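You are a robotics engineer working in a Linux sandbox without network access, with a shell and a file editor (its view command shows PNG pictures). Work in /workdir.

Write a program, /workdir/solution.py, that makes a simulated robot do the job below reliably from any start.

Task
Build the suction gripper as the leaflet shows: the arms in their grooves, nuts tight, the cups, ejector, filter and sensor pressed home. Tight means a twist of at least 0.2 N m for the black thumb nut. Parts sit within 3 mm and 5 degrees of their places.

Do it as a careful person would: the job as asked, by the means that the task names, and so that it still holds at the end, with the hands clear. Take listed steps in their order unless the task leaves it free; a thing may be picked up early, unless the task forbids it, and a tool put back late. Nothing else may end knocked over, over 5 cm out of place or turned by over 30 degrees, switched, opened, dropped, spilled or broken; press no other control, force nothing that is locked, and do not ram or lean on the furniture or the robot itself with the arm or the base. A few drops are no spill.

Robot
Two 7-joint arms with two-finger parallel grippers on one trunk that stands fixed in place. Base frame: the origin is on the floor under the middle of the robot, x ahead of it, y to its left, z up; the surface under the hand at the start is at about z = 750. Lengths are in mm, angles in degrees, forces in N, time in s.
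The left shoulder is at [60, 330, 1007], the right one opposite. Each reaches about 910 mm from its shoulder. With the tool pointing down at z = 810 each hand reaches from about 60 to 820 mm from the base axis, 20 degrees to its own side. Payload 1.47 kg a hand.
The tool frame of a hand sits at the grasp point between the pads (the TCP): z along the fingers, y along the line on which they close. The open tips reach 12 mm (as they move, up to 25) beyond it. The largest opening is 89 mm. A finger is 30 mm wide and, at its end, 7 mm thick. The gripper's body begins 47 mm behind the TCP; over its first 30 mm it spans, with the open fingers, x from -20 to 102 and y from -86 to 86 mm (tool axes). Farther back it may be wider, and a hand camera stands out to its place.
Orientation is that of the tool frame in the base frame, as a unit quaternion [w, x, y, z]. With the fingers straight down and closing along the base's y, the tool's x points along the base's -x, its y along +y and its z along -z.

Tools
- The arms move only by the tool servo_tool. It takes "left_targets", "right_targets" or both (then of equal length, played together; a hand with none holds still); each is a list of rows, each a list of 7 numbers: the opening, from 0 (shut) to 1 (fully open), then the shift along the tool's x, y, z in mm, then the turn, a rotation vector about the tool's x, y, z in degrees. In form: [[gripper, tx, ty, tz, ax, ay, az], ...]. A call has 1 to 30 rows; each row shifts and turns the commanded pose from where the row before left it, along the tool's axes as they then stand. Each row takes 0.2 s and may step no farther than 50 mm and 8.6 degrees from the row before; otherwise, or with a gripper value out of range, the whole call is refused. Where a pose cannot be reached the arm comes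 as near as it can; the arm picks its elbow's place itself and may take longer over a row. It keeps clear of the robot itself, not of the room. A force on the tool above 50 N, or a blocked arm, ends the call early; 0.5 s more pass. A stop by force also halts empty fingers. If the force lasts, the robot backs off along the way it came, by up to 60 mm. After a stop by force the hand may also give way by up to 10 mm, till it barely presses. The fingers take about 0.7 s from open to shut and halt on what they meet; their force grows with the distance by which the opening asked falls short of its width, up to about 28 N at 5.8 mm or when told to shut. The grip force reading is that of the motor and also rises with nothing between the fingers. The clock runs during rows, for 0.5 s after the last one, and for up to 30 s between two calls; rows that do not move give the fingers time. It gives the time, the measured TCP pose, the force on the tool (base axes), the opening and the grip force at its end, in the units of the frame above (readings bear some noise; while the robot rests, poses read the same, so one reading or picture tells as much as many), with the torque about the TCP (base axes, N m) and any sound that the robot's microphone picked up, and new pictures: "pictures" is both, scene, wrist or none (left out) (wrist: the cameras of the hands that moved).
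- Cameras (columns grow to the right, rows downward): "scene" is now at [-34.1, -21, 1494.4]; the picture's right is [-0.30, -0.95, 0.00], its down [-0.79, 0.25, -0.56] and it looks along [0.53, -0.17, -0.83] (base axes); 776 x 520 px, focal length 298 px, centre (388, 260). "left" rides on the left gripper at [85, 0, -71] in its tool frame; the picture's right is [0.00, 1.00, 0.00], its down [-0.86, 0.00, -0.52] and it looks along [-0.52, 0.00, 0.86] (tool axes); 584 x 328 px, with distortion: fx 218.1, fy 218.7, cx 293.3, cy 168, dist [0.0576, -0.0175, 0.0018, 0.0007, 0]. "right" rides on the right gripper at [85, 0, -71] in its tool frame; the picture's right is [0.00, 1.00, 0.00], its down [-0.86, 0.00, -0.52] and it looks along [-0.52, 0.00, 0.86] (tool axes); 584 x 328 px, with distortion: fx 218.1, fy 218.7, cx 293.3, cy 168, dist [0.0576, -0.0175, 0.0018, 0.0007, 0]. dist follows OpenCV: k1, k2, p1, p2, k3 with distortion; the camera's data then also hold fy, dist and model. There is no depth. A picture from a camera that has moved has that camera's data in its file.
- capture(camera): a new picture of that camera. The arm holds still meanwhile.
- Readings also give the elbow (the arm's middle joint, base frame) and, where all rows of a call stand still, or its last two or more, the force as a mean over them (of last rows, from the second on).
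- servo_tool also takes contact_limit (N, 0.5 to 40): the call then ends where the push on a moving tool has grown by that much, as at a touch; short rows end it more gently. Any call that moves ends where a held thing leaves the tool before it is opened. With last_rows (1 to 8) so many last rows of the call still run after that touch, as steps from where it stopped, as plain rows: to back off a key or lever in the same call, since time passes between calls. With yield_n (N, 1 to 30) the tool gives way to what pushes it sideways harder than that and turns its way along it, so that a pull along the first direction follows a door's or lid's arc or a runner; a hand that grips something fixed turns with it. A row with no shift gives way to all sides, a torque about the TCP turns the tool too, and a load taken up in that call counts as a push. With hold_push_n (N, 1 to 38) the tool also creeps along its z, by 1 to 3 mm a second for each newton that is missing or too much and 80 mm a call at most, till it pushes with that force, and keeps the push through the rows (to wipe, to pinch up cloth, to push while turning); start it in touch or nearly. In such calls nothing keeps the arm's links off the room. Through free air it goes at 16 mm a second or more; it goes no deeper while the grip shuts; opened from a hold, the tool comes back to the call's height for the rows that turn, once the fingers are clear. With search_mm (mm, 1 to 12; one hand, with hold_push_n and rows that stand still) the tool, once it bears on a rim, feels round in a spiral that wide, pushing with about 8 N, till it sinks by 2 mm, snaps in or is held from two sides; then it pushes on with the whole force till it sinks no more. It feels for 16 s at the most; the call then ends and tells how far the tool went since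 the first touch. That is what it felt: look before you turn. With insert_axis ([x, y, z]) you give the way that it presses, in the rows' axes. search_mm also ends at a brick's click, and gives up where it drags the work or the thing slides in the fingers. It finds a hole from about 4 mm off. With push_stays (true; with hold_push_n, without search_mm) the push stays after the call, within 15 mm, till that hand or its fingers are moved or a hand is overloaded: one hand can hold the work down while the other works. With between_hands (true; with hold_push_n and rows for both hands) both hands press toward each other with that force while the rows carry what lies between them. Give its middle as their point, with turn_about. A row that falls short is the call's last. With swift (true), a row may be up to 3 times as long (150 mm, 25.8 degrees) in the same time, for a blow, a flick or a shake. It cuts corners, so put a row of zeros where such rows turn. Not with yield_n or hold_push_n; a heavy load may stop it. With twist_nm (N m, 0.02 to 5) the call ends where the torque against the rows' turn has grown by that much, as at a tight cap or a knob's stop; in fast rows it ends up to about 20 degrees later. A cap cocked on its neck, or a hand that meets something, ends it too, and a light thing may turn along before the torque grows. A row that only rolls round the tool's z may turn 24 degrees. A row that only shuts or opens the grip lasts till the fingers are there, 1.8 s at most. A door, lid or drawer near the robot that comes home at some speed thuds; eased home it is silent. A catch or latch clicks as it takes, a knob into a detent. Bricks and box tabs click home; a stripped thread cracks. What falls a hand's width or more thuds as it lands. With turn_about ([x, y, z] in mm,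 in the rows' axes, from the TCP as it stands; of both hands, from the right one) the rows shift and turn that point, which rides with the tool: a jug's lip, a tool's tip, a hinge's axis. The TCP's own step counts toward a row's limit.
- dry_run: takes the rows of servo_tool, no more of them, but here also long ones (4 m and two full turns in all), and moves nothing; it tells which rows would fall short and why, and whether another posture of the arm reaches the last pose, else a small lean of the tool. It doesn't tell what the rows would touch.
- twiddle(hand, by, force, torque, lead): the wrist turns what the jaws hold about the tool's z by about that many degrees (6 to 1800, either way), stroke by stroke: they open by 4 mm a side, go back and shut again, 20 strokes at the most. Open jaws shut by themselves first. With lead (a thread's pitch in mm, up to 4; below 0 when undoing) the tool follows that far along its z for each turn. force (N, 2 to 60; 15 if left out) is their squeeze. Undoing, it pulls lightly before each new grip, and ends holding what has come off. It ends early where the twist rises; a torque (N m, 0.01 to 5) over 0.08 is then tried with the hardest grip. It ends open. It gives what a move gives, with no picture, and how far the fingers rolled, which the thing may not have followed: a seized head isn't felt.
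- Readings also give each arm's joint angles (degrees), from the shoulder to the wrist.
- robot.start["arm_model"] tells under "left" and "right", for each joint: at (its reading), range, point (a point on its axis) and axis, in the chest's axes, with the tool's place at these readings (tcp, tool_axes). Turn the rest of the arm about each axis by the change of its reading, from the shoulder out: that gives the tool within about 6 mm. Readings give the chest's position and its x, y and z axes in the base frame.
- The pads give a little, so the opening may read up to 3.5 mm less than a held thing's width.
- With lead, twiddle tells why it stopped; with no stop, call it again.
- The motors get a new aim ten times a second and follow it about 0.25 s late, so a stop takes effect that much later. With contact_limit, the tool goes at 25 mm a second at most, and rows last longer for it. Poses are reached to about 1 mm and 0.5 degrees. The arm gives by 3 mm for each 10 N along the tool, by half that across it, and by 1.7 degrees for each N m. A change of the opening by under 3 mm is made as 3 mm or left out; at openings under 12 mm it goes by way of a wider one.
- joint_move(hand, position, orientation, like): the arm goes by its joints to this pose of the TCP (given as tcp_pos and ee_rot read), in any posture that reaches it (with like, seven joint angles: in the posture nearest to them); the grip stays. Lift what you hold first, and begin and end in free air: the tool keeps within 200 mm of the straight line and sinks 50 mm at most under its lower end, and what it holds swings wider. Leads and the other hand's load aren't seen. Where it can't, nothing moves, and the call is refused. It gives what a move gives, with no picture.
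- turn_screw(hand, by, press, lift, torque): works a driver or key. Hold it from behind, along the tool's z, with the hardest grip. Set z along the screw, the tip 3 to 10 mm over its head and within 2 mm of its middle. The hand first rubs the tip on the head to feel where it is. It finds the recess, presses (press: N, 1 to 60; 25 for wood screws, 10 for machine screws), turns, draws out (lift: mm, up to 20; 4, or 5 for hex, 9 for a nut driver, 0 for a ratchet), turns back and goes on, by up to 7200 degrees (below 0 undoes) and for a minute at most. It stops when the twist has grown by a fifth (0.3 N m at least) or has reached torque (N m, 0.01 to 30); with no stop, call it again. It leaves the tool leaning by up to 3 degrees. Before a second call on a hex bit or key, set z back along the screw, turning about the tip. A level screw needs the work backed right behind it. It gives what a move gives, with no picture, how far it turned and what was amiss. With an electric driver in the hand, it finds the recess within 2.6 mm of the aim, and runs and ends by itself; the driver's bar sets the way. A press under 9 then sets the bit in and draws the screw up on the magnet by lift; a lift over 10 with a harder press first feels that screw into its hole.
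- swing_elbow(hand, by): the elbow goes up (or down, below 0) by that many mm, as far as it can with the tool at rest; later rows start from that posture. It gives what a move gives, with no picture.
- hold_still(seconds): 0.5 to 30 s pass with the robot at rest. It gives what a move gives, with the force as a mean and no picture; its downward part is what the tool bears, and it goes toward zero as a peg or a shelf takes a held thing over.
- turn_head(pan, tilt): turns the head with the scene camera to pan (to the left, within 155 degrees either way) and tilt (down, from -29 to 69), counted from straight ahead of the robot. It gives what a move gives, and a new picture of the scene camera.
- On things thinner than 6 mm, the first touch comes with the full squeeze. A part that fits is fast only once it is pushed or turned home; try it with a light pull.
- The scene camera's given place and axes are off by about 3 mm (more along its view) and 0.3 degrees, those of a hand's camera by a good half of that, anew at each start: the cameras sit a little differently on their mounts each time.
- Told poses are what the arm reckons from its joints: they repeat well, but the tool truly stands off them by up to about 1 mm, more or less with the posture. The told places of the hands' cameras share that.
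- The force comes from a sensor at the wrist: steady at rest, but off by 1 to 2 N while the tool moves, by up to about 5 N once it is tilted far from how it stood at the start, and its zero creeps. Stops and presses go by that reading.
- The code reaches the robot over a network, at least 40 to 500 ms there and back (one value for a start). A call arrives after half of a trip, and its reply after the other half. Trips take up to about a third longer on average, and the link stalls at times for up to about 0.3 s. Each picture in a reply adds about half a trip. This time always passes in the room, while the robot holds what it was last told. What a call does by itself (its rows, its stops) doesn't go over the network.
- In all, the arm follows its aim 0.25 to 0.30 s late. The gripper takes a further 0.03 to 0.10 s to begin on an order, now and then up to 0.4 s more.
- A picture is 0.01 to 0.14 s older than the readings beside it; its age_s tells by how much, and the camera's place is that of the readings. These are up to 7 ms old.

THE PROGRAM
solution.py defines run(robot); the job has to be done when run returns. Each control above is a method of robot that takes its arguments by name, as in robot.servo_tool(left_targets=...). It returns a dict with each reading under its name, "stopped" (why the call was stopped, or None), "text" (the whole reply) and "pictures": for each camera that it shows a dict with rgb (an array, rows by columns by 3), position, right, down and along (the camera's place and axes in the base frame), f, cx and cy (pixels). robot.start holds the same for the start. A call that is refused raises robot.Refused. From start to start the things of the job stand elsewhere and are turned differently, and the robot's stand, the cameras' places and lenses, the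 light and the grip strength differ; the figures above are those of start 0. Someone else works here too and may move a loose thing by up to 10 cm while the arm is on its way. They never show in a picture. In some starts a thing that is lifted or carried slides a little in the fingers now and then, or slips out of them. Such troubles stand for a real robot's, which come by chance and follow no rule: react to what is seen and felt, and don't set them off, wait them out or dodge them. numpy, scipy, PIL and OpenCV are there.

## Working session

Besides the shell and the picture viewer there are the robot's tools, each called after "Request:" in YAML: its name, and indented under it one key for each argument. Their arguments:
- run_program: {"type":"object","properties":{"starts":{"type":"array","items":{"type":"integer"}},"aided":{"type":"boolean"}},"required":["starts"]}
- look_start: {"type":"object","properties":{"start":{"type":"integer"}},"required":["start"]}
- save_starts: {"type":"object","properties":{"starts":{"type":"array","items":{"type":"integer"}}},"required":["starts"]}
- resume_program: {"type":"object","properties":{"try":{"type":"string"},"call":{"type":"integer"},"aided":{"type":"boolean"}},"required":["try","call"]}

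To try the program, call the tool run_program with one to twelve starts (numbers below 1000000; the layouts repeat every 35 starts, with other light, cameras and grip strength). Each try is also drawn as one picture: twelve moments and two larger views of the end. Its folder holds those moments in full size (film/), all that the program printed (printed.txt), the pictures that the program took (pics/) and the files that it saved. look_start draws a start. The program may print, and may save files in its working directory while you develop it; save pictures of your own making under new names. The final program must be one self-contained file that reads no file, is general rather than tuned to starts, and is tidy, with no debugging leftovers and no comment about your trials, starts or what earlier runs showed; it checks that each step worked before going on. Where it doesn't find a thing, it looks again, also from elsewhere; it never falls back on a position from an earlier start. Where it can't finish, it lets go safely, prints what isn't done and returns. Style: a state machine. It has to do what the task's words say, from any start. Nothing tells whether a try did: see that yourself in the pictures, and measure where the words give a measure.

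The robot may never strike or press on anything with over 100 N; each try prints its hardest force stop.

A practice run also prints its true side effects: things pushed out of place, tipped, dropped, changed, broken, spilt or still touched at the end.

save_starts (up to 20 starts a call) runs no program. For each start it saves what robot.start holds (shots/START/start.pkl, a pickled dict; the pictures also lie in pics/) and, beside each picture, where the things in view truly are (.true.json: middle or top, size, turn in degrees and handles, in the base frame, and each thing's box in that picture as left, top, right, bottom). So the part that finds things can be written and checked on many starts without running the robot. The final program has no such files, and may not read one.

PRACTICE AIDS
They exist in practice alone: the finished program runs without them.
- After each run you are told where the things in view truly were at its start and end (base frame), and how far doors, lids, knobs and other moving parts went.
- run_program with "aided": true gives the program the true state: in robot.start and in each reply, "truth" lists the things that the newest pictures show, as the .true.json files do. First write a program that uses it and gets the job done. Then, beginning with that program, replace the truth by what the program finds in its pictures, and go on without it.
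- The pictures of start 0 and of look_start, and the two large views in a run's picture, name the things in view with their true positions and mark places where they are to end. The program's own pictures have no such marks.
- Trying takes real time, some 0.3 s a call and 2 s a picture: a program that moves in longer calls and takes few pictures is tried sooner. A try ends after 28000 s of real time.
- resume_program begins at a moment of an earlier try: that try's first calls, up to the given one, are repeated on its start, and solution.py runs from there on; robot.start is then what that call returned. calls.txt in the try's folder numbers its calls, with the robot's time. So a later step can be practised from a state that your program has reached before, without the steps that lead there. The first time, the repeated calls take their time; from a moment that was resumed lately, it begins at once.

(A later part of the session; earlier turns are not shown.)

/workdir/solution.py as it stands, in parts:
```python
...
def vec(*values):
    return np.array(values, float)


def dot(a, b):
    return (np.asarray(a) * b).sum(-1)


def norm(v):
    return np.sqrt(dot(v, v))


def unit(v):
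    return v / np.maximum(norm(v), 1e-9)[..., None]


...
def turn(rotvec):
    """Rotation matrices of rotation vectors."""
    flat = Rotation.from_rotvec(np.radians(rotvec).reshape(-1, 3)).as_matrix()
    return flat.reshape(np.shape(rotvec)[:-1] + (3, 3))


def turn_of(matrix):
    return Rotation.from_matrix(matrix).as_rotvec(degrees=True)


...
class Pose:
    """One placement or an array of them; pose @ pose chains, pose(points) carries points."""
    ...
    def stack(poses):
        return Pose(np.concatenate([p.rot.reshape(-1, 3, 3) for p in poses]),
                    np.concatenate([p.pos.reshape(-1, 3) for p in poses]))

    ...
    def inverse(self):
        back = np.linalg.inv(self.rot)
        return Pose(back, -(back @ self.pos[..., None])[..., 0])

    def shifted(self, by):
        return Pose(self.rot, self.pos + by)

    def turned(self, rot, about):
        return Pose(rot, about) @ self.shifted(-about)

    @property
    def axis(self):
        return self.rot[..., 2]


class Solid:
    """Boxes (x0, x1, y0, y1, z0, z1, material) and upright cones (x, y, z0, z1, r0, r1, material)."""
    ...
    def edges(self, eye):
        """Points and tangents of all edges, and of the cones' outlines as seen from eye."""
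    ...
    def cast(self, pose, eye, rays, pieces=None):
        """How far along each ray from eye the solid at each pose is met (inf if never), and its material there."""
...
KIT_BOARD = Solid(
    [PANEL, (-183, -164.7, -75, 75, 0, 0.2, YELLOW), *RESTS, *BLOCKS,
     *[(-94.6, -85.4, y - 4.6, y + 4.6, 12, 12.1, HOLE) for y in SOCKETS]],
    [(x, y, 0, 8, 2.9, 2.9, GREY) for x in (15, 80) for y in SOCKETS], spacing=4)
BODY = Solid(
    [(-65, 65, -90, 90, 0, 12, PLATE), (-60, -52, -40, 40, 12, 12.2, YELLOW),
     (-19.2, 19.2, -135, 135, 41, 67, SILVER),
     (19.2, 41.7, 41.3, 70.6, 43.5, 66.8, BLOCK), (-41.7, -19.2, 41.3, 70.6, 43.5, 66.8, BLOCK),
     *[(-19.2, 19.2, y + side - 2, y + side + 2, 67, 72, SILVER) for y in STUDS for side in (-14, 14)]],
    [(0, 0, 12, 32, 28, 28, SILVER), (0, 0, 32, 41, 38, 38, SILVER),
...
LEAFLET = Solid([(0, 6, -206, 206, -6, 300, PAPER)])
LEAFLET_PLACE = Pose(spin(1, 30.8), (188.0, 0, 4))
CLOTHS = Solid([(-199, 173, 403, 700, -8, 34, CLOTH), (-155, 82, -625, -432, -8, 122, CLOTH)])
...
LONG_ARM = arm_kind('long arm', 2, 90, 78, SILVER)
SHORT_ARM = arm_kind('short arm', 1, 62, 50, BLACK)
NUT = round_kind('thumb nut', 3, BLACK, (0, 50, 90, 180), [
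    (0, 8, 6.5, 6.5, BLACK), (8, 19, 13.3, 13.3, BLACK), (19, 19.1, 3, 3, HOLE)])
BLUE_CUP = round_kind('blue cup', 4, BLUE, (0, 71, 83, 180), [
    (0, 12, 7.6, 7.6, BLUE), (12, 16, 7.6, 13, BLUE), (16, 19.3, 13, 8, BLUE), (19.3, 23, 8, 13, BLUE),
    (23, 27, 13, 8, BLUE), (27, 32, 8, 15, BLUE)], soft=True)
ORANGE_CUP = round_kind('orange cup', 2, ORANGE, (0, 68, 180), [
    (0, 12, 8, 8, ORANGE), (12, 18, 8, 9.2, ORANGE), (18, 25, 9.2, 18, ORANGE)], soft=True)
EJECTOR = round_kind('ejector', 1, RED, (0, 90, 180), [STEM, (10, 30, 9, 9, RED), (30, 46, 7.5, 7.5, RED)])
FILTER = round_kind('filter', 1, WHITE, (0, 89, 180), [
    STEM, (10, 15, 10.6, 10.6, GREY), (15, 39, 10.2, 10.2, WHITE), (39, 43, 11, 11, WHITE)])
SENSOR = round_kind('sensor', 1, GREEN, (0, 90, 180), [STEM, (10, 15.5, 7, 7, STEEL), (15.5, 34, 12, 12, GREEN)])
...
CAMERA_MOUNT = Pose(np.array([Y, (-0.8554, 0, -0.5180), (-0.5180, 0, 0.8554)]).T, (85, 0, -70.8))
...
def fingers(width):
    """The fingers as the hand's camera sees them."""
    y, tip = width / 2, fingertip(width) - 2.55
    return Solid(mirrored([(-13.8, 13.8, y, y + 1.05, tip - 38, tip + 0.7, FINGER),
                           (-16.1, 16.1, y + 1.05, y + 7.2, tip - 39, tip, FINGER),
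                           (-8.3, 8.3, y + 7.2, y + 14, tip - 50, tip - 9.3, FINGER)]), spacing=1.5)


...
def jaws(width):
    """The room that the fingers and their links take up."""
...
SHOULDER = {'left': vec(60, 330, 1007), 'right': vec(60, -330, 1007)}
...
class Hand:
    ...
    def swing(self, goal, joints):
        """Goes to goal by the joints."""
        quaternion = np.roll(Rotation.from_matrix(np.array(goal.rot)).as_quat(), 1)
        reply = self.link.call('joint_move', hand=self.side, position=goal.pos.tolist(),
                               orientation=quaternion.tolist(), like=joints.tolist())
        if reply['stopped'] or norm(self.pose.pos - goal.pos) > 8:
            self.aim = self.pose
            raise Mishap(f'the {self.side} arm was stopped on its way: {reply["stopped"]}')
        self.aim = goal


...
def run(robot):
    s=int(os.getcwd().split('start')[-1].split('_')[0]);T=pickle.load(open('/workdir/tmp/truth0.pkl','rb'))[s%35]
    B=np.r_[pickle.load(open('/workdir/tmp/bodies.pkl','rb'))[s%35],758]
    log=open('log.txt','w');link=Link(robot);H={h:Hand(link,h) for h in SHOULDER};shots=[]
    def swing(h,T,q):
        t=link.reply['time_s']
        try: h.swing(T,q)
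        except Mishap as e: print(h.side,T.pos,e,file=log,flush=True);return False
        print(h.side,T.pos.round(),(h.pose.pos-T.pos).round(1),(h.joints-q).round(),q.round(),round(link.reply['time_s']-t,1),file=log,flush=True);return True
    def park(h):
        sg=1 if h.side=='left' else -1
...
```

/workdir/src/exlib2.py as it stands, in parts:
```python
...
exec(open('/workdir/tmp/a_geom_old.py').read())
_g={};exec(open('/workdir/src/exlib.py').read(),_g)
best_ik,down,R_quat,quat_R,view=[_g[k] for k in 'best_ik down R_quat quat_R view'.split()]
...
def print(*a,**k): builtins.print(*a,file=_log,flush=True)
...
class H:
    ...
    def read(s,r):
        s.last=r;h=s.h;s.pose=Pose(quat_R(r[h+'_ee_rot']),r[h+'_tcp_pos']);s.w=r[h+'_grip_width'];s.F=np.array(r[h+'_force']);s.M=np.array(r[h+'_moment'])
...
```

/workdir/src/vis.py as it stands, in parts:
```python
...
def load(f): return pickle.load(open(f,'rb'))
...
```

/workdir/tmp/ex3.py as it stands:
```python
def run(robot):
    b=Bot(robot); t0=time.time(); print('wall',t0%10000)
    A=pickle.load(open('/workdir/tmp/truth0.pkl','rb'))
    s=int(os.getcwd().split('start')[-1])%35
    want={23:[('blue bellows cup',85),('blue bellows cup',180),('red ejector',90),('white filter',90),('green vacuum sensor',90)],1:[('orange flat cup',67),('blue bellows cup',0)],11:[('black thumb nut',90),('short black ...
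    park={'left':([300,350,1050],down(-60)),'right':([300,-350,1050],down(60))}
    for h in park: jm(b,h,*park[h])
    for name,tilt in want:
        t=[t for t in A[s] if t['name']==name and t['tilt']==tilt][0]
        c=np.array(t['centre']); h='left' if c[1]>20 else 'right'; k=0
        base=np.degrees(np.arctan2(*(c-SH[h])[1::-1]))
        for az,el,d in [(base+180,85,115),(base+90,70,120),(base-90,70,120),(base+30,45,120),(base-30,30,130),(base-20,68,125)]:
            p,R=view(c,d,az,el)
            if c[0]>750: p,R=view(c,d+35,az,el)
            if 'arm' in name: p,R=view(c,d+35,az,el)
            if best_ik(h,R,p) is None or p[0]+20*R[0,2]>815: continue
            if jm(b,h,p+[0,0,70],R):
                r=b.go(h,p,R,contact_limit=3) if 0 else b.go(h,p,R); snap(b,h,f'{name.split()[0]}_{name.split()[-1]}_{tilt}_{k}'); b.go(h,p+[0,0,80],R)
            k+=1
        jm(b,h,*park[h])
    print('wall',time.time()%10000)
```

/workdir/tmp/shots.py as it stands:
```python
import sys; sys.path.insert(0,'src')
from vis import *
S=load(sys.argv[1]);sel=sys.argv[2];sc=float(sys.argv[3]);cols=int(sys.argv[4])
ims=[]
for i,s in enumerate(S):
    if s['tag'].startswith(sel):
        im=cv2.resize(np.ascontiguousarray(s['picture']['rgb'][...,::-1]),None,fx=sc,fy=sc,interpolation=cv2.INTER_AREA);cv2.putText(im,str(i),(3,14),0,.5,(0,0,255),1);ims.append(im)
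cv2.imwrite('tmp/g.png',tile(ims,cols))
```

View /workdir/tmp/g.png

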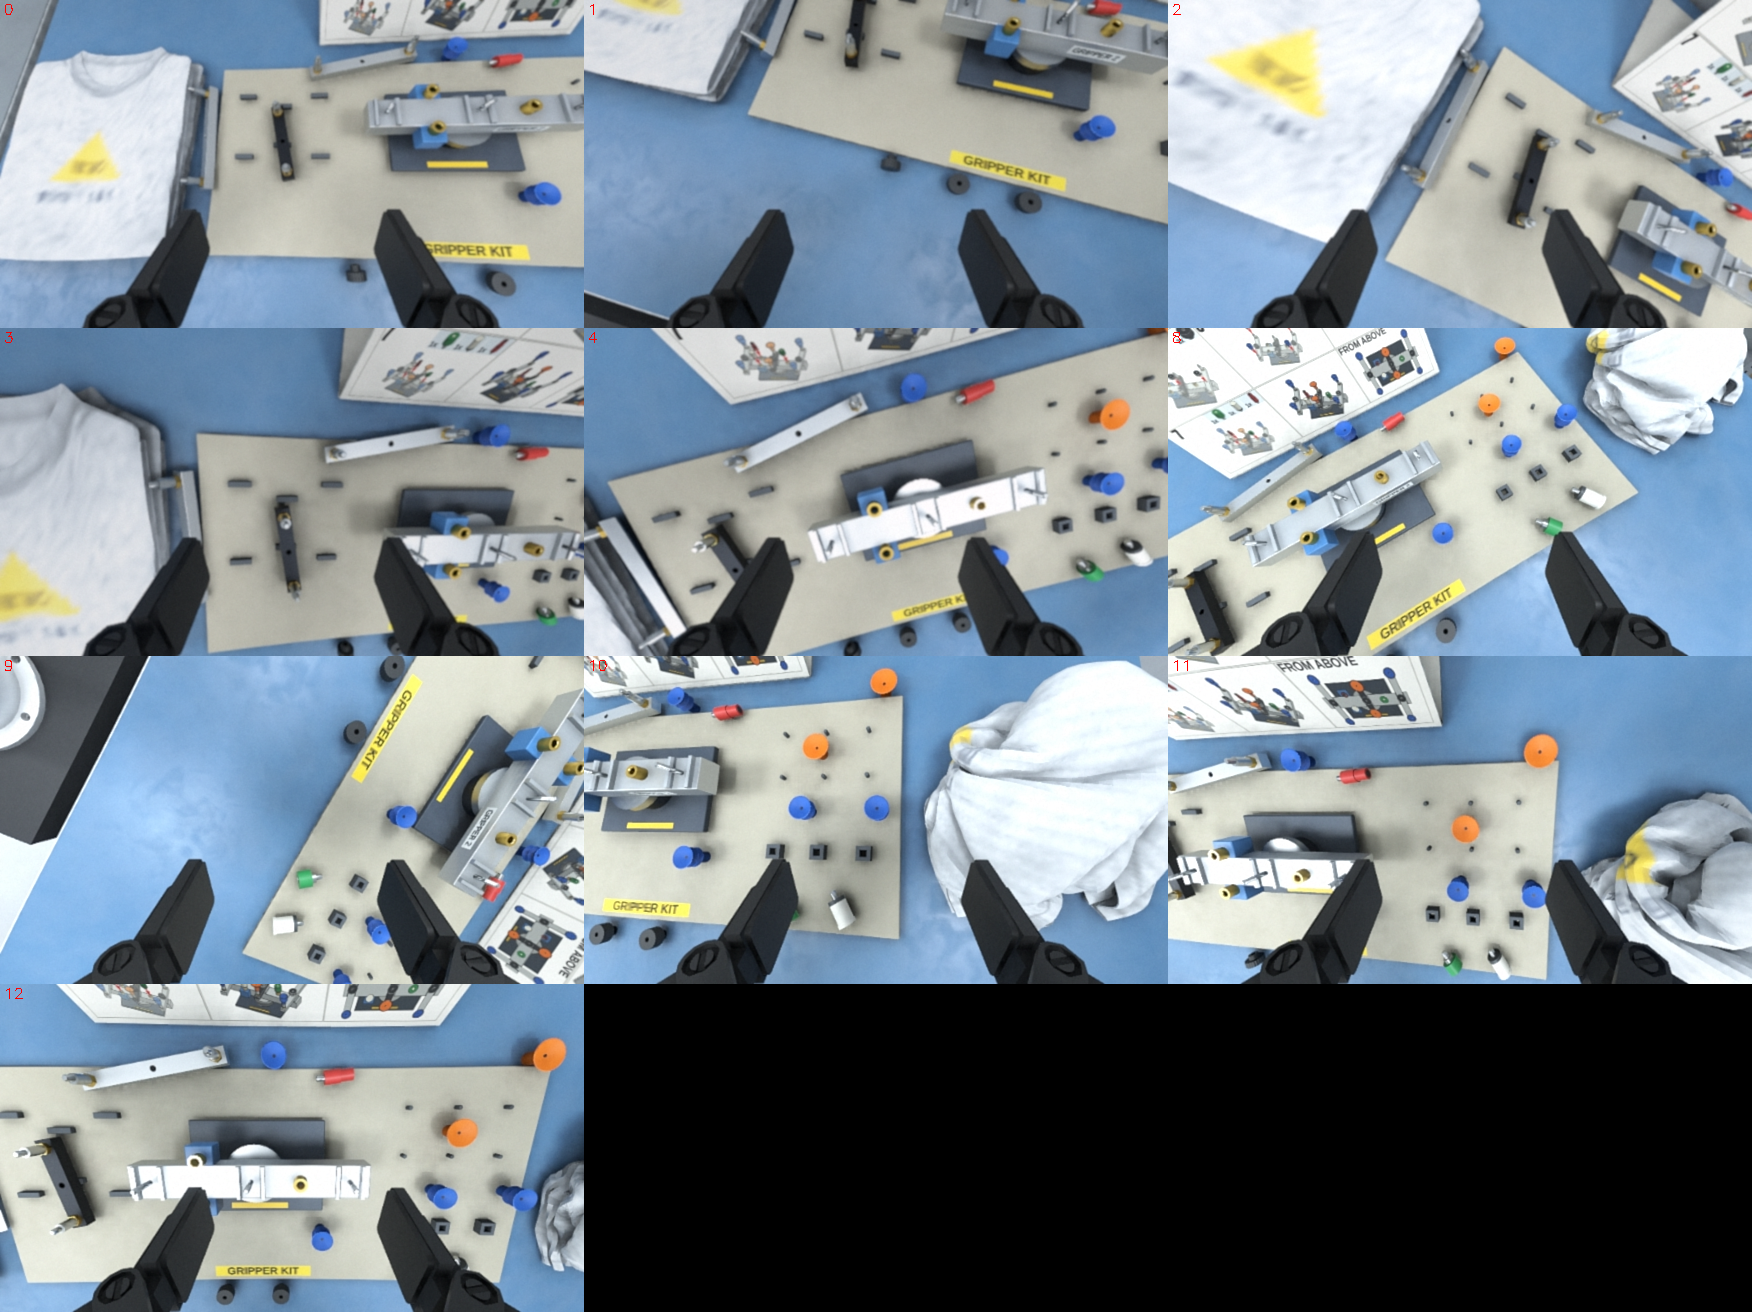

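```bash
cd /workdir
cat > src/d_vision.py <<'E'

# ---------------------------------------------------------------- pictures

# For each material under balanced light: mean and spread of log brightness, log red/green and log blue/green,
# and how the last two change with the first.
COLOURS = np.zeros((20, 8))
for _material, _row in {
#COLOURS
}.items():
    COLOURS[_material] = _row
DARK = 10.0
STRAY = -6.5
VARIED = (OTHER, STEEL, PAPER, CLOTH)


def colour_features(rgb):
    red, green, blue = np.moveaxis(np.log(rgb + np.float32(DARK)), -1, 0)
    return (red + green + blue) / 3, red - green, blue - green


def usual_rgb(material):
    bright, red, blue = np.moveaxis(COLOURS[material, :3], -1, 0)
    return np.exp((bright - (red + blue) / 3)[..., None] + np.stack([red, 0 * red, blue], -1)) - DARK


def likeness(material, features):
    """Log density of the pixels' colours for a material."""
    mean, spread, slope = np.split(COLOURS[material].astype(np.float32), (3, 6))
    bright = features[0] - mean[0]
    off = (bright / spread[0]) ** 2
    for i in (1, 2):
        off += ((features[i] - mean[i] - slope[i - 1] * bright) / spread[i]) ** 2
    floor = STRAY + 4 * (material in (OTHER, PAPER))
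    return np.maximum(-2.76 - float(np.log(spread.prod())) - 5 * np.log1p(off / 8), floor)


@functools.lru_cache(maxsize=None)
def straightening(lens, distortion, focal, size):
    fx, fy, cx, cy = lens
    return cv2.initUndistortRectifyMap(
        np.array([[fx, 0, cx], [0, fy, cy], [0, 0, 1]]), np.array(distortion), None,
        np.array([[focal, 0, cx], [0, focal, cy], [0, 0, 1]]), size, cv2.CV_32FC1)


class View:
    """A hand camera's picture, freed of its distortion."""

    def __init__(self, hand, picture):
        left, _, right = np.linalg.svd(np.stack([picture['right'], picture['down'], picture['along']], 1))
        self.hand, self.width = hand, hand.width
        self.tool = Pose(left @ right, picture['position']) @ CAMERA_MOUNT.inverse()
        self.focal, self.centre = 1.05 * picture['f'], vec(picture['cx'], picture['cy'])
        self.size = np.array(picture['rgb'].shape[1::-1])
        lens = (picture['f'], picture.get('fy', picture['f']), *self.centre)
        maps = straightening(lens, tuple(picture.get('dist', np.zeros(5))), self.focal, tuple(self.size.tolist()))
        self.rgb = cv2.remap(np.ascontiguousarray(picture['rgb']), *maps, cv2.INTER_CUBIC,
                             borderMode=cv2.BORDER_REPLICATE)
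        self.gain = np.ones(3, np.float32)

    @property
    def camera(self):
        return self.tool @ self.hand.camera

    def project(self, points):
        """Pixels and depths of points."""
        camera = self.camera
        local = (points - camera.pos) @ camera.rot
        return self.focal * local[..., :2] / np.maximum(local[..., 2:], 5) + self.centre, local[..., 2]

    def rays(self, pixels):
        """The way from the camera through each pixel, for each mm of depth."""
        rot = self.camera.rot
        return (pixels - self.centre) / self.focal @ rot[:, :2].T + rot[:, 2]

    def frames(self, pixels, border=0):
        return ((pixels >= border) & (pixels <= self.size - 1 - border)).all(-1)

    def sample(self, image, pixels, how=cv2.INTER_LINEAR):
        return cv2.remap(image, pixels.astype(np.float32), None, how)

    def balance(self, things):
        """Sets the colour gains that give the table and the board their usual colours."""
        patch = Patch(self, things, step=6)
        plain = np.isin(patch.material, (TABLE, BOARD))
        if plain.sum() > 100:
            ratio = np.log(usual_rgb(patch.material[plain]) / np.maximum(self.rgb[patch.window][plain], 5))
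            level = ratio.mean(1, keepdims=True)
            self.gain = np.exp(np.median(level) + np.median(ratio - level, 0)).astype(np.float32)


class Patch:
    """A part of a view, with the depth and the material that the known things give each of its pixels."""

    def __init__(self, view, things, around=None, step=1):
        self.view, self.step = view, step
        self.low, high = np.zeros(2, int), view.size
        if around is not None:
            pixels, _ = view.project(around)
            self.low = np.clip(pixels.min(0), 0, view.size - 1).astype(int)
            high = np.clip(pixels.max(0) + 1, self.low + 1, view.size).astype(int)
        self.window = np.s_[self.low[1]:high[1]:step, self.low[0]:high[0]:step]
        self.pixels = np.stack(np.meshgrid(*[np.arange(a, b, step) for a, b in zip(self.low, high)]), -1)
        self.eye, self.rays = view.camera.pos, view.rays(self.pixels).astype(np.float32)
        self.depth = np.full(self.pixels.shape[:2], np.inf, np.float32)
        self.material = np.full(self.depth.shape, OTHER, np.uint8)
        for solid, pose in [*things, (jaws(round(view.width)), view.tool)]:
            self.paint(solid, pose)

    def paint(self, solid, pose):
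        pixels, depths = self.view.project(pose(solid.corners))
        cells = (pixels - self.low) / self.step
        cut = (depths.min(1) < 5)[:, None]
        size = self.depth.shape[::-1]
        lows = np.clip(np.where(cut, 0, cells.min(1)), 0, size).astype(int)
        highs = np.clip(np.where(cut, size, cells.max(1) + 1), 0, size).astype(int)
        for piece in np.flatnonzero((highs > lows).all(1) & (depths.max(1) > 5)):
            box = np.s_[lows[piece, 1]:highs[piece, 1], lows[piece, 0]:highs[piece, 0]]
            depth, material = solid.cast(pose, self.eye, self.rays[box].reshape(-1, 3), [piece])
            depth = depth.reshape(self.depth[box].shape)
            self.material[box][depth < self.depth[box]] = solid.material[piece]
            self.depth[box] = np.minimum(depth, self.depth[box])

    def look_up(self, image, pixels):
        cells = np.clip(np.round((pixels - self.low) / self.step).astype(int), 0, np.array(image.shape[1::-1]) - 1)
        return image[cells[..., 1], cells[..., 0]]

    @functools.cached_property
    def features(self):
        return colour_features(self.view.rgb[self.window] * self.view.gain)

    @functools.cached_property
    def nearest(self):
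        """The least depth of the known things round each pixel."""
        return cv2.erode(np.minimum(self.depth, 1e4), np.ones((3, 3), np.uint8))

    @functools.cached_property
    def expected(self):
        """How well the known things in and next to each pixel account for its colour."""
        best = np.full(self.depth.shape, STRAY, np.float32)
        reach = np.ones((5, 5) if self.step == 1 else (3, 3), np.uint8)
        for material in np.unique(self.material):
            near = cv2.dilate((self.material == material).view(np.uint8), reach) > 0
            best[near] = np.maximum(best[near], likeness(material, [f[near] for f in self.features]))
        return best

    def evidence(self, material):
        """How much better this material accounts for each pixel than the known things do."""
        return np.clip(likeness(material, self.features) - self.expected, -3, 3)


class Witness:
    """Tells how well a solid at given poses accounts for what a view shows round some place."""

    def __init__(self, view, things, solid, around, budget):
        pixels, _ = view.project(around)
        outline = cv2.convexHull(np.clip(pixels, -view.size, 2 * view.size).astype(np.float32))
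        step = int(np.clip(np.sqrt(cv2.contourArea(outline) / budget) + 0.5, 1, 6))
        patch = Patch(view, things, around, step)
        inside = np.zeros(patch.depth.shape, np.uint8)
        cv2.fillConvexPoly(inside, np.round((outline - patch.low) / step).astype(np.int32), 1)
        inside = inside > 0
        self.solid, self.eye, self.area = solid, patch.eye, step * step
        self.rays, self.nearest = patch.rays[inside], patch.nearest[inside] + 12
        self.evidence = np.zeros((len(COLOURS), len(self.rays)), np.float32)
        for material in np.unique(solid.material):
            self.evidence[material] = patch.evidence(material)[inside]

    def judge(self, poses):
        """The evidence summed over the pixels that the solid would show in, and their number."""
        depth, material = self.solid.cast(poses, self.eye, self.rays)
        seen = depth < self.nearest
        evidence = self.evidence[material, np.arange(len(self.rays))]
        return (evidence * seen).sum(-1) * self.area, seen.sum(-1) * self.area


def trace_edges(patch, solid, pose, reach):
    """Looks for the solid's edges up to reach pixels from where they should show. For each edge point that
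    should show it gives the point, how its pixel moves across the edge with it, the offset found and a weight."""
    view, camera = patch.view, patch.view.camera
    points, tangents = solid.edges(pose.inverse()(camera.pos))
    points, tangents = pose(points), tangents @ pose.rot.T
    pixels, depths = view.project(points)
    keep = view.frames(pixels, 4) & (depths > 20)
    points, tangents, pixels, depths = points[keep], tangents[keep], pixels[keep], depths[keep]
    normals = unit(view.project(points + 0.1 * tangents)[0] - pixels)[:, ::-1] * (1, -1)
    probes = pixels + vec(0, 0.7, -0.7)[:, None, None] * normals
    own, material = solid.cast(pose, camera.pos, view.rays(probes.reshape(-1, 2)))
    own, material = own.reshape(3, -1), material.reshape(3, -1)
    material = np.where(np.isfinite(own), material, patch.look_up(patch.material, probes))
    own = np.minimum(own, 1e4)
    hidden = patch.look_up(patch.nearest, pixels + vec(0, 1.5, -1.5)[:, None, None] * normals).min(0) < depths - 5
    keep = ~hidden & (own[0] > depths - 2.3) & ((material[1] != material[2]) | (abs(own[1] - own[2]) > 4))
    if not keep.any():
        return np.zeros((0, 3)), np.zeros((0, 3)), np.zeros(0), np.zeros(0)
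    points, pixels, depths, normals, sides = points[keep], pixels[keep], depths[keep], normals[keep], material[1:, keep]

    steps = np.arange(-reach - 0.5, reach + 0.6, 0.5)
    profile = view.sample(view.smooth, pixels[:, None] + steps[:, None] * normals[:, None], cv2.INTER_CUBIC) * view.gain
    change, steps = profile[:, 2:] - profile[:, :-2], steps[1:-1]
    contrast = usual_rgb(sides[0]) - usual_rgb(sides[1])
    foreseen = (norm(contrast) > 70) & ~np.isin(sides, VARIED).any(0)
    strength = np.where(foreseen[:, None], dot(change, unit(contrast)[:, None]), norm(change))
    peak = np.clip((strength * np.exp(-0.5 * (steps / reach) ** 2)).argmax(1), 1, len(steps) - 2)
    before, top, after = (strength[np.arange(len(peak)), peak + k] for k in (-1, 0, 1))
    offsets = steps[peak] + 0.5 * np.clip(0.5 * (before - after) / np.minimum(before - 2 * top + after, -1e-6), -1, 1)
    weights = np.minimum(top / 30, 1) * ((top >= np.maximum(before, after) - 1) & (top > 7))
    slope = np.c_[view.focal * normals, -dot(pixels - view.centre, normals)] / depths[:, None]
    return points, slope @ camera.rot.T, offsets, weights


def fit_edges(members, pose, spread, patches, reaches=(4, 3, 2, 2), frame=None, carried=False):
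    """Moves a rigid group of (solid, place) from pose till its edges meet those in the pictures. spread is the
    doubt (three shifts, three turns) along the axes of frame; a carried group's pose is in the tool's frame.
    Gives the new pose and the share of the edges that were found."""
    frame = pose if frame is None else frame
    moved, support = np.zeros(6), 0.0
    local = frame.inverse() @ pose
    for reach in reaches:
        normal, pull = np.diag(np.array(spread, float) ** -2), -moved / np.square(spread)
        found = []
        for patch, (solid, place) in itertools.product(patches, members):
            base = patch.view.tool @ frame if carried else frame
            here = base @ Pose(turn(moved[3:]), moved[:3])
            points, slopes, offsets, weights = trace_edges(patch, solid, here @ local @ place, reach)
            lever = np.c_[slopes @ base.rot, np.radians(np.cross(points - here.pos, slopes) @ base.rot)]
            found.append((weights > 0) & (abs(offsets) < 1))
            weights = weights / (1 + (offsets / (0.2 * reach)) ** 2) / 0.7 ** 2
            normal += lever.T @ (lever * weights[:, None])
            pull += lever.T @ (weights * offsets)
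        moved += np.linalg.solve(normal, pull)
        found = np.concatenate(found)
        support = found.sum() / max(len(found), 20)
    return frame @ Pose(turn(moved[3:]), moved[:3]) @ local, support

E
python - <<'E'
import re
s=open('/workdir/src/d_vision.py').read()
s=s.replace('''    def project(self, points):
        """Pixels and depths''','''    @property
    def smooth(self):
        return smoothed(self)

    def project(self, points):
        """Pixels and depths''').replace('''class View:''','''@functools.lru_cache(maxsize=4)
def smoothed(view):
    return cv2.GaussianBlur(view.rgb.astype(np.float32), (0, 0), 0.6)


class View:''')
open('/workdir/src/d_vision.py','w').write(s)
E
cat > tmp/build.py <<'E'
import sys,os,pickle
import numpy as np
def source(pieces):
    s=''.join(open(f'/workdir/src/{f}.py').read() for f in pieces)
    return s.replace('#COLOURS\n',open('/workdir/src/colours.txt').read())
ALL=[f[:-3] for f in sorted(os.listdir('/workdir/src')) if f[1]=='_' and f.endswith('.py') and f[0]<'z']
if __name__=='__main__':
    open('/workdir/solution.py','w').write(source(ALL+sys.argv[1:]).rstrip()+'\n')
E
python - <<'E'
import numpy as np
N='OTHER TABLE BOARD SILVER STEEL BRASS BLACK PLATE BLOCK BLUE ORANGE RED GREEN WHITE YELLOW FINGER PAPER CLOTH HOLE GREY'.split()
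C=np.array([(128,128,128),(85,130,175),(185,178,158),(185,187,188),(150,150,150),(190,150,55),(50,50,52),(80,85,98),(85,135,190),(40,75,175),(235,110,30),(200,50,45),(50,140,65),(225,222,212),(235,200,60),(30,30,30),(225,222,212),(210,210,210),(25,25,25),(70,72,75)],float)
L=np.log(C+10)
with open('/workdir/src/colours.txt','w') as f:
    for n,l in zip(N,L):
        sd=(.3,.06,.06)
        if n in('BLUE','ORANGE','RED','GREEN','BRASS','YELLOW'): sd=(.35,.15,.15)
        if n=='OTHER': sd=(.8,.15,.15)
        if n=='BOARD': sd=(.2,.03,.03)
        f.write('    %s: (%.2f, %.3f, %.3f, %.2f, %.3f, %.3f, 0, 0),\n'%(n,l.mean(),l[0]-l[1],l[2]-l[1],*sd))
E
cat > tmp/off.py <<'E'
# offline helpers: exec(open('tmp/off.py').read())
import sys,pickle,glob,time,os
sys.path.insert(0,'/workdir/tmp');import build
exec(compile(build.source(build.ALL),'/workdir/tmp/all.py','exec'));open('/workdir/tmp/all.py','w').write(build.source(build.ALL))
np.set_printoptions(precision=2,suppress=True,linewidth=180)
BODIES=pickle.load(open('/workdir/tmp/bodies.pkl','rb'));TRUTH0=pickle.load(open('/workdir/tmp/truth0.pkl','rb'))
NAMES='OTHER TABLE BOARD SILVER STEEL BRASS BLACK PLATE BLOCK BLUE ORANGE RED GREEN WHITE YELLOW FINGER PAPER CLOTH HOLE GREY'.split()
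KIND_OF={'long silver arm':LONG_ARM,'short black arm':SHORT_ARM,'black thumb nut':NUT,'blue bellows cup':BLUE_CUP,'orange flat cup':ORANGE_CUP,'red ejector':EJECTOR,'white filter':FILTER,'green vacuum sensor':SENSOR}
class FakeHand:
    def __init__(s,side): s.side=side;s.camera=CAMERA_MOUNT;s.width=88.8
def load_shots(f):
    H={h:FakeHand(h) for h in SHOULDER};out=[]
    for s in pickle.load(open(f,'rb')):
        h=H[s['side']];h.width=s['width'];v=View(h,s['picture']);v.tag=s['tag'];v.truth=s['truth'];out.append(v)
    return int(f.split('start')[1].split('/')[0].split('_')[0]),H,out
def tile(ims,cols):
    H=max(i.shape[0] for i in ims);W=max(i.shape[1] for i in ims)
    ims=[cv2.copyMakeBorder(i,0,H-i.shape[0],0,W-i.shape[1],cv2.BORDER_CONSTANT) for i in ims]
    while len(ims)%cols: ims.append(np.zeros_like(ims[0]))
    return np.vstack([np.hstack(ims[i:i+cols]) for i in range(0,len(ims),cols)])
def overlay(v,things,zoom=1,around=None,col=(0,0,255)):
    im=cv2.resize(np.ascontiguousarray(v.rgb[...,::-1]),None,fx=zoom,fy=zoom,interpolation=cv2.INTER_CUBIC);P=Patch(v,things)
    for s,p in things:
        pts,_=s.edges(p.inverse()(v.camera.pos));uv,d=v.project(p(pts));ok=v.frames(uv)&(d>5)
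        ok&=cv2.dilate(np.minimum(P.depth,1e4),np.ones((2,2)))[np.clip(uv[:,1].round().astype(int),0,327),np.clip(uv[:,0].round().astype(int),0,583)]>d-2
        for a in uv[ok]: cv2.circle(im,tuple(np.round(((a+.5)*zoom-.5)*4).astype(int)),2,col,-1,cv2.LINE_AA,2)
    if around is not None:
        uv,_=v.project(around);lo=np.clip(uv.min(0),0,v.size-2).astype(int)*zoom;hi=np.clip(uv.max(0),2,v.size).astype(int)*zoom;im=im[lo[1]:hi[1],lo[0]:hi[0]]
    return im
E
cat > tmp/t.py <<'E'
exec(open('tmp/off.py').read())
TOP=Solid([(-440,420,-800,800,-50,-8,TABLE)])
for f in sorted(glob.glob('runs/011*/shots.pkl')):
    s,H,V=load_shots(f);B=Pose(pos=(*BODIES[s%35],758))
    things=[(TOP,B),(KIT_BOARD,B),(BODY,B),(LEAFLET,B@LEAFLET_PLACE),(CLOTHS,B)]
    t=time.time()
    for v in V: v.balance(things)
    for h in H.values():
        vs=[v for v in V if v.hand is h and v.tag=='s'];P=[Patch(v,things,step=2) for v in vs]
        for p in P: p.depth[:]=1e3;p.material[p.material==FINGER]=OTHER
        F=fingers(88.8)
        pose,sup=fit_edges([(F,Pose())],Pose(),(1.2,1.2,2.2,.2,.2,.2),P,(8,6,4,3,2,2),CAMERA_MOUNT,True)
        h.camera=pose.inverse()@CAMERA_MOUNT;d=CAMERA_MOUNT.inverse()@h.camera
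        out=[]
        for v in vs:
            if np.sum(v.frames(v.project(B(BODY.corners.reshape(-1,3)))[0]))<60: continue
            p,su=fit_edges([(BODY,Pose())],B,(2,2,2,.1,.1,1),[Patch(v,things[:2])],(6,4,3,2,2));out.append(p.pos-B.pos)
        print(s,h.side,d.pos,turn_of(d.rot),'%.2f'%sup,'body err',np.mean(out,0),np.std(out,0),len(out),vs[0].gain)
    print(time.time()-t)
cv2.imwrite('tmp/g.png',tile([overlay(v,things+[(fingers(88.8),v.tool)]) for v in V if v.tag=='s'][:9],3))
E
python tmp/t.py
```

```text
350 left [ 0.12 -0.6  -0.44] [0.29 0.27 0.05] 0.77 body err [ 2.21 -0.31  1.39] [0.35 0.72 0.12] 4 [0.9  0.97 1.04]
350 right [-0.22 -1.33 -0.76] [ 0.15 -0.01  0.04] 0.77 body err [1.47 1.57 0.28] [0.78 0.31 0.81] 5 [0.8  0.81 0.84]
0.9275610446929932
361 left [ 0.79 -1.66 -0.52] [0.28 0.11 0.06] 0.73 body err [ 2.62 -0.37  0.19] [0.56 0.56 0.44] 5 [0.97 0.95 0.9 ]
361 right [-1.24  0.71 -1.34] [ 0.11  0.04 -0.16] 0.78 body err [ 0.09  0.35 -0.37] [0.9  0.72 0.29] 5 [0.75 0.79 0.81]
0.8736672401428223
363 left [ 0.56  0.41 -2.36] [ 0.32  0.05 -0.  ] 0.70 body err [ 1.06 -0.64 -0.17] [1.21 0.71 1.56] 5 [1.12 1.11 1.11]
363 right [ 1.26 -0.16  1.97] [ 0.07  0.15 -0.03] 0.77 body err [1.87 0.9  0.22] [1.08 1.27 0.74] 5 [0.92 1.01 1.09]
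0.8630132675170898
366 left [ 0.28  1.16 -1.46] [0.28 0.07 0.23] 0.71 body err [ 3.43 -0.48  0.45] [0.29 0.72 0.85] 5 [1.13 1.1  1.11]
366 right [ 0.42  0.53 -3.4 ] [ 0.38  0.46 -0.21] 0.66 body err [ 3.03  0.56 -0.98] [0.94 1.4  2.06] 5 [0.91 0.93 0.96]
0.854783296585083
373 left [ 0.42 -0.23 -1.72] [ 0.11  0.19 -0.18] 0.77 body err [3.9  0.72 2.08] [1.18 1.02 1.4 ] 5 [1.2  1.24 1.24]
373 right [ 1.13 -0.95  0.84] [ 0.16  0.07 -0.07] 0.80 body err [ 1.11  0.88 -0.11] [0.82 0.38 0.31] 5 [0.92 1.01 1.07]
0.818835973739624
382 left [ 0.14 -1.18  0.58] [ 0.15  0.16 -0.03] 0.74 body err [ 2.09 -0.72 -0.22] [0.76 0.37 0.45] 5 [1.02 1.01 1.  ]
382 right [ 0.35 -0.49 -2.93] [ 0.15  0.15 -0.04] 0.74 body err [ 0.73  1.48 -0.65] [0.84 1.06 0.88] 5 [0.78 0.81 0.84]
0.8807616233825684
```

View /workdir/tmp/g.png

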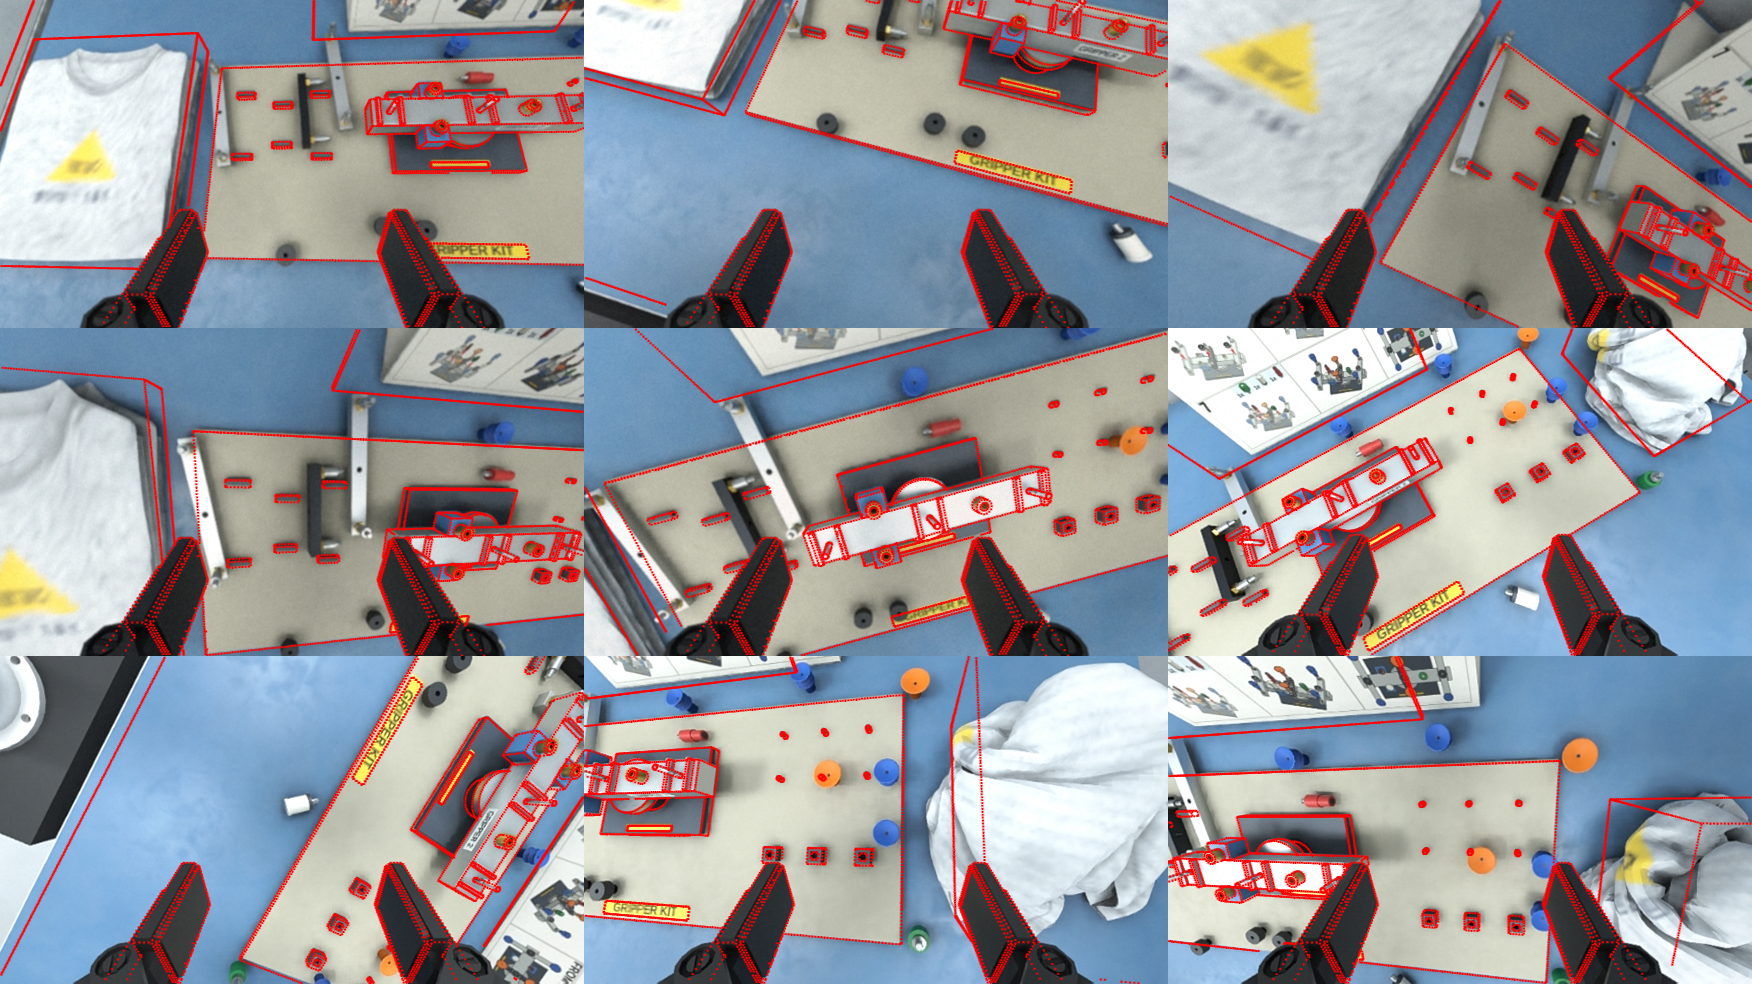

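```bash
cd /workdir; python - <<'E'
s=open('/workdir/src/d_vision.py').read()
i=s.index('def fit_edges')
s=s[:i]+'''class Fit:
    """A rigid group of (solid, place) whose pose is to be fitted to the edges in some patches. spread is the
    doubt about it, three shifts and three turns along the axes of frame. A carried group rides with the tool."""

    def __init__(self, members, pose, spread, patches=(), frame=None, carried=False):
        self.members, self.patches, self.carried = members, patches, carried
        self.frame = pose if frame is None else frame
        self.local = self.frame.inverse() @ pose
        self.spread, self.moved = np.array(spread, float), np.zeros(6)
        self.support = 0.0

    @property
    def pose(self):
        return self.frame @ Pose(turn(self.moved[3:]), self.moved[:3]) @ self.local

    def lever(self, points, slopes, base):
        frame = base @ self.frame
        return np.c_[slopes @ frame.rot, np.radians(np.cross(points - frame(self.moved[:3]), slopes) @ frame.rot)]

    def solved(self, reaches=(4, 3, 2, 2)):
        fit_edges([self], reaches)
        return self


def fit_edges(fits, reaches, cameras=None):
    """Moves the fits, and those of the hands' cameras if given, till the edges meet those in the pictures."""
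    cameras = cameras or {}
    every = [*fits, *cameras.values()]
    columns = {fit: np.s_[6 * i:6 * i + 6] for i, fit in enumerate(every)}
    stiffness = np.concatenate([fit.spread for fit in every]) ** -2
    for reach in reaches:
        normal, pull = np.diag(stiffness), -stiffness * np.concatenate([fit.moved for fit in every])
        for fit in fits:
            found = [np.zeros(0, bool)]
            for patch, (solid, place) in itertools.product(fit.patches, fit.members):
                view = patch.view
                base = view.tool if fit.carried else Pose()
                points, slopes, offsets, weights = trace_edges(patch, solid, base @ fit.pose @ place, reach)
                found.append((weights > 0) & (abs(offsets) < 1))
                lever = np.zeros((len(points), len(pull)))
                lever[:, columns[fit]] = fit.lever(points, slopes, base)
                if view.hand in cameras:
                    lever[:, columns[cameras[view.hand]]] = -cameras[view.hand].lever(points, slopes, view.tool)
                weights = 2 * weights / (1 + (offsets / (0.2 * reach)) ** 2) / (1 + len(points) / 400)
                normal += lever.T @ (lever * weights[:, None])
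                pull += lever.T @ (weights * offsets)
            found = np.concatenate(found)
            fit.support = found.sum() / max(len(found), 20)
        step = np.linalg.solve(normal, pull)
        for fit in every:
            fit.moved += step[columns[fit]]
        for hand, fit in cameras.items():
            hand.camera = fit.pose

'''
open('/workdir/src/d_vision.py','w').write(s)
E
cat > tmp/t.py <<'E'
exec(open('tmp/off.py').read())
TOP=Solid([(-440,420,-800,800,-50,-8,TABLE)])
ims=[];acc=[]
for f in sorted(glob.glob('runs/011*/shots.pkl')):
    s,H,V=load_shots(f);B=Pose(pos=(*BODIES[s%35],758))
    things=[(TOP,B),(KIT_BOARD,B),(BODY,B)]
    for v in V: v.balance(things)
    cams={h:Fit([],CAMERA_MOUNT,(1.2,1.2,2.2,.2,.2,.2)) for h in H.values()}
    fb=Fit([(KIT_BOARD,Pose())],B,(.01,)*6,[Patch(v,things[:1]+things[2:],step=2) for v in V])
    fo=Fit([(BODY,Pose())],B,(.01,)*6,[Patch(v,things[:2],step=2) for v in V])
    fit_edges([fb,fo],(5,4,3,2,2),cams)
    for h in H.values():
        vs=[v for v in V if v.hand is h];P=[Patch(v,things,step=2) for v in vs]
        for p in P: p.depth[:]=1e3;p.material[p.material==FINGER]=OTHER
        ff=Fit([(fingers(88.8),Pose())],Pose(),(3,3,3,.01,.01,.01),P,carried=True).solved((6,4,3,2,2))
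        print(s,h.side,cams[h].moved,'%.2f %.2f'%(fb.support,fo.support),'fingers',ff.moved[:3]);acc.append(np.r_[cams[h].moved,ff.moved[:3]])
        if len(ims)<4:
            v=vs[1];im=overlay(v,[(fingers(88.8),v.tool)],5);ims.append(im[195*5:,80*5:230*5])
print(np.mean(acc,0),np.std(acc,0))
cv2.imwrite('tmp/g.png',tile(ims,2))
E
python tmp/t.py
```

```text
350 left [ 0.2  -0.21  1.94  0.02  0.16  0.1 ] 0.73 0.64 fingers [-1.78 -0.2   1.38]
350 right [ 0.35 -0.57  0.64 -0.09 -0.07  0.11] 0.73 0.64 fingers [-1.62  0.36  0.43]
361 left [ 1.21 -1.08  0.52 -0.01 -0.04  0.12] 0.73 0.63 fingers [-1.34  0.01  0.14]
361 right [-1.34  0.52 -1.27 -0.05  0.09 -0.09] 0.73 0.63 fingers [-0.06 -0.06 -0.08]
363 left [ 1.08  0.34 -1.58 -0.11 -0.07 -0.18] 0.66 0.57 fingers [-0.84  0.38  0.08]
363 right [ 1.75 -0.82  2.56 -0.29  0.06 -0.23] 0.66 0.57 fingers [-0.15  0.49  0.34]
366 left [ 0.54  0.41 -0.49 -0.4  -0.1   0.29] 0.68 0.57 fingers [-0.57 -0.18  0.17]
366 right [ 0.94 -0.93 -1.59 -0.46  0.04 -0.33] 0.68 0.57 fingers [-0.82 -0.32  1.1 ]
373 left [ 3.6  -1.44  1.4  -0.34 -0.27  0.41] 0.68 0.63 fingers [-0.67  1.29  1.48]
373 right [ 1.24 -0.47  1.61 -0.01  0.07 -0.03] 0.68 0.63 fingers [-0.99  0.07  0.15]
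382 left [ 0.11 -0.91  1.87 -0.17  0.13 -0.04] 0.77 0.67 fingers [-1.21 -0.1   0.46]
382 right [ 0.97 -0.14 -2.41 -0.07  0.06  0.03] 0.77 0.67 fingers [-0.83  0.35 -0.06]
[ 0.89 -0.44  0.27 -0.16  0.    0.01 -0.91  0.18  0.47] [1.11 0.61 1.6  0.16 0.12 0.2  0.5  0.42 0.52]
```

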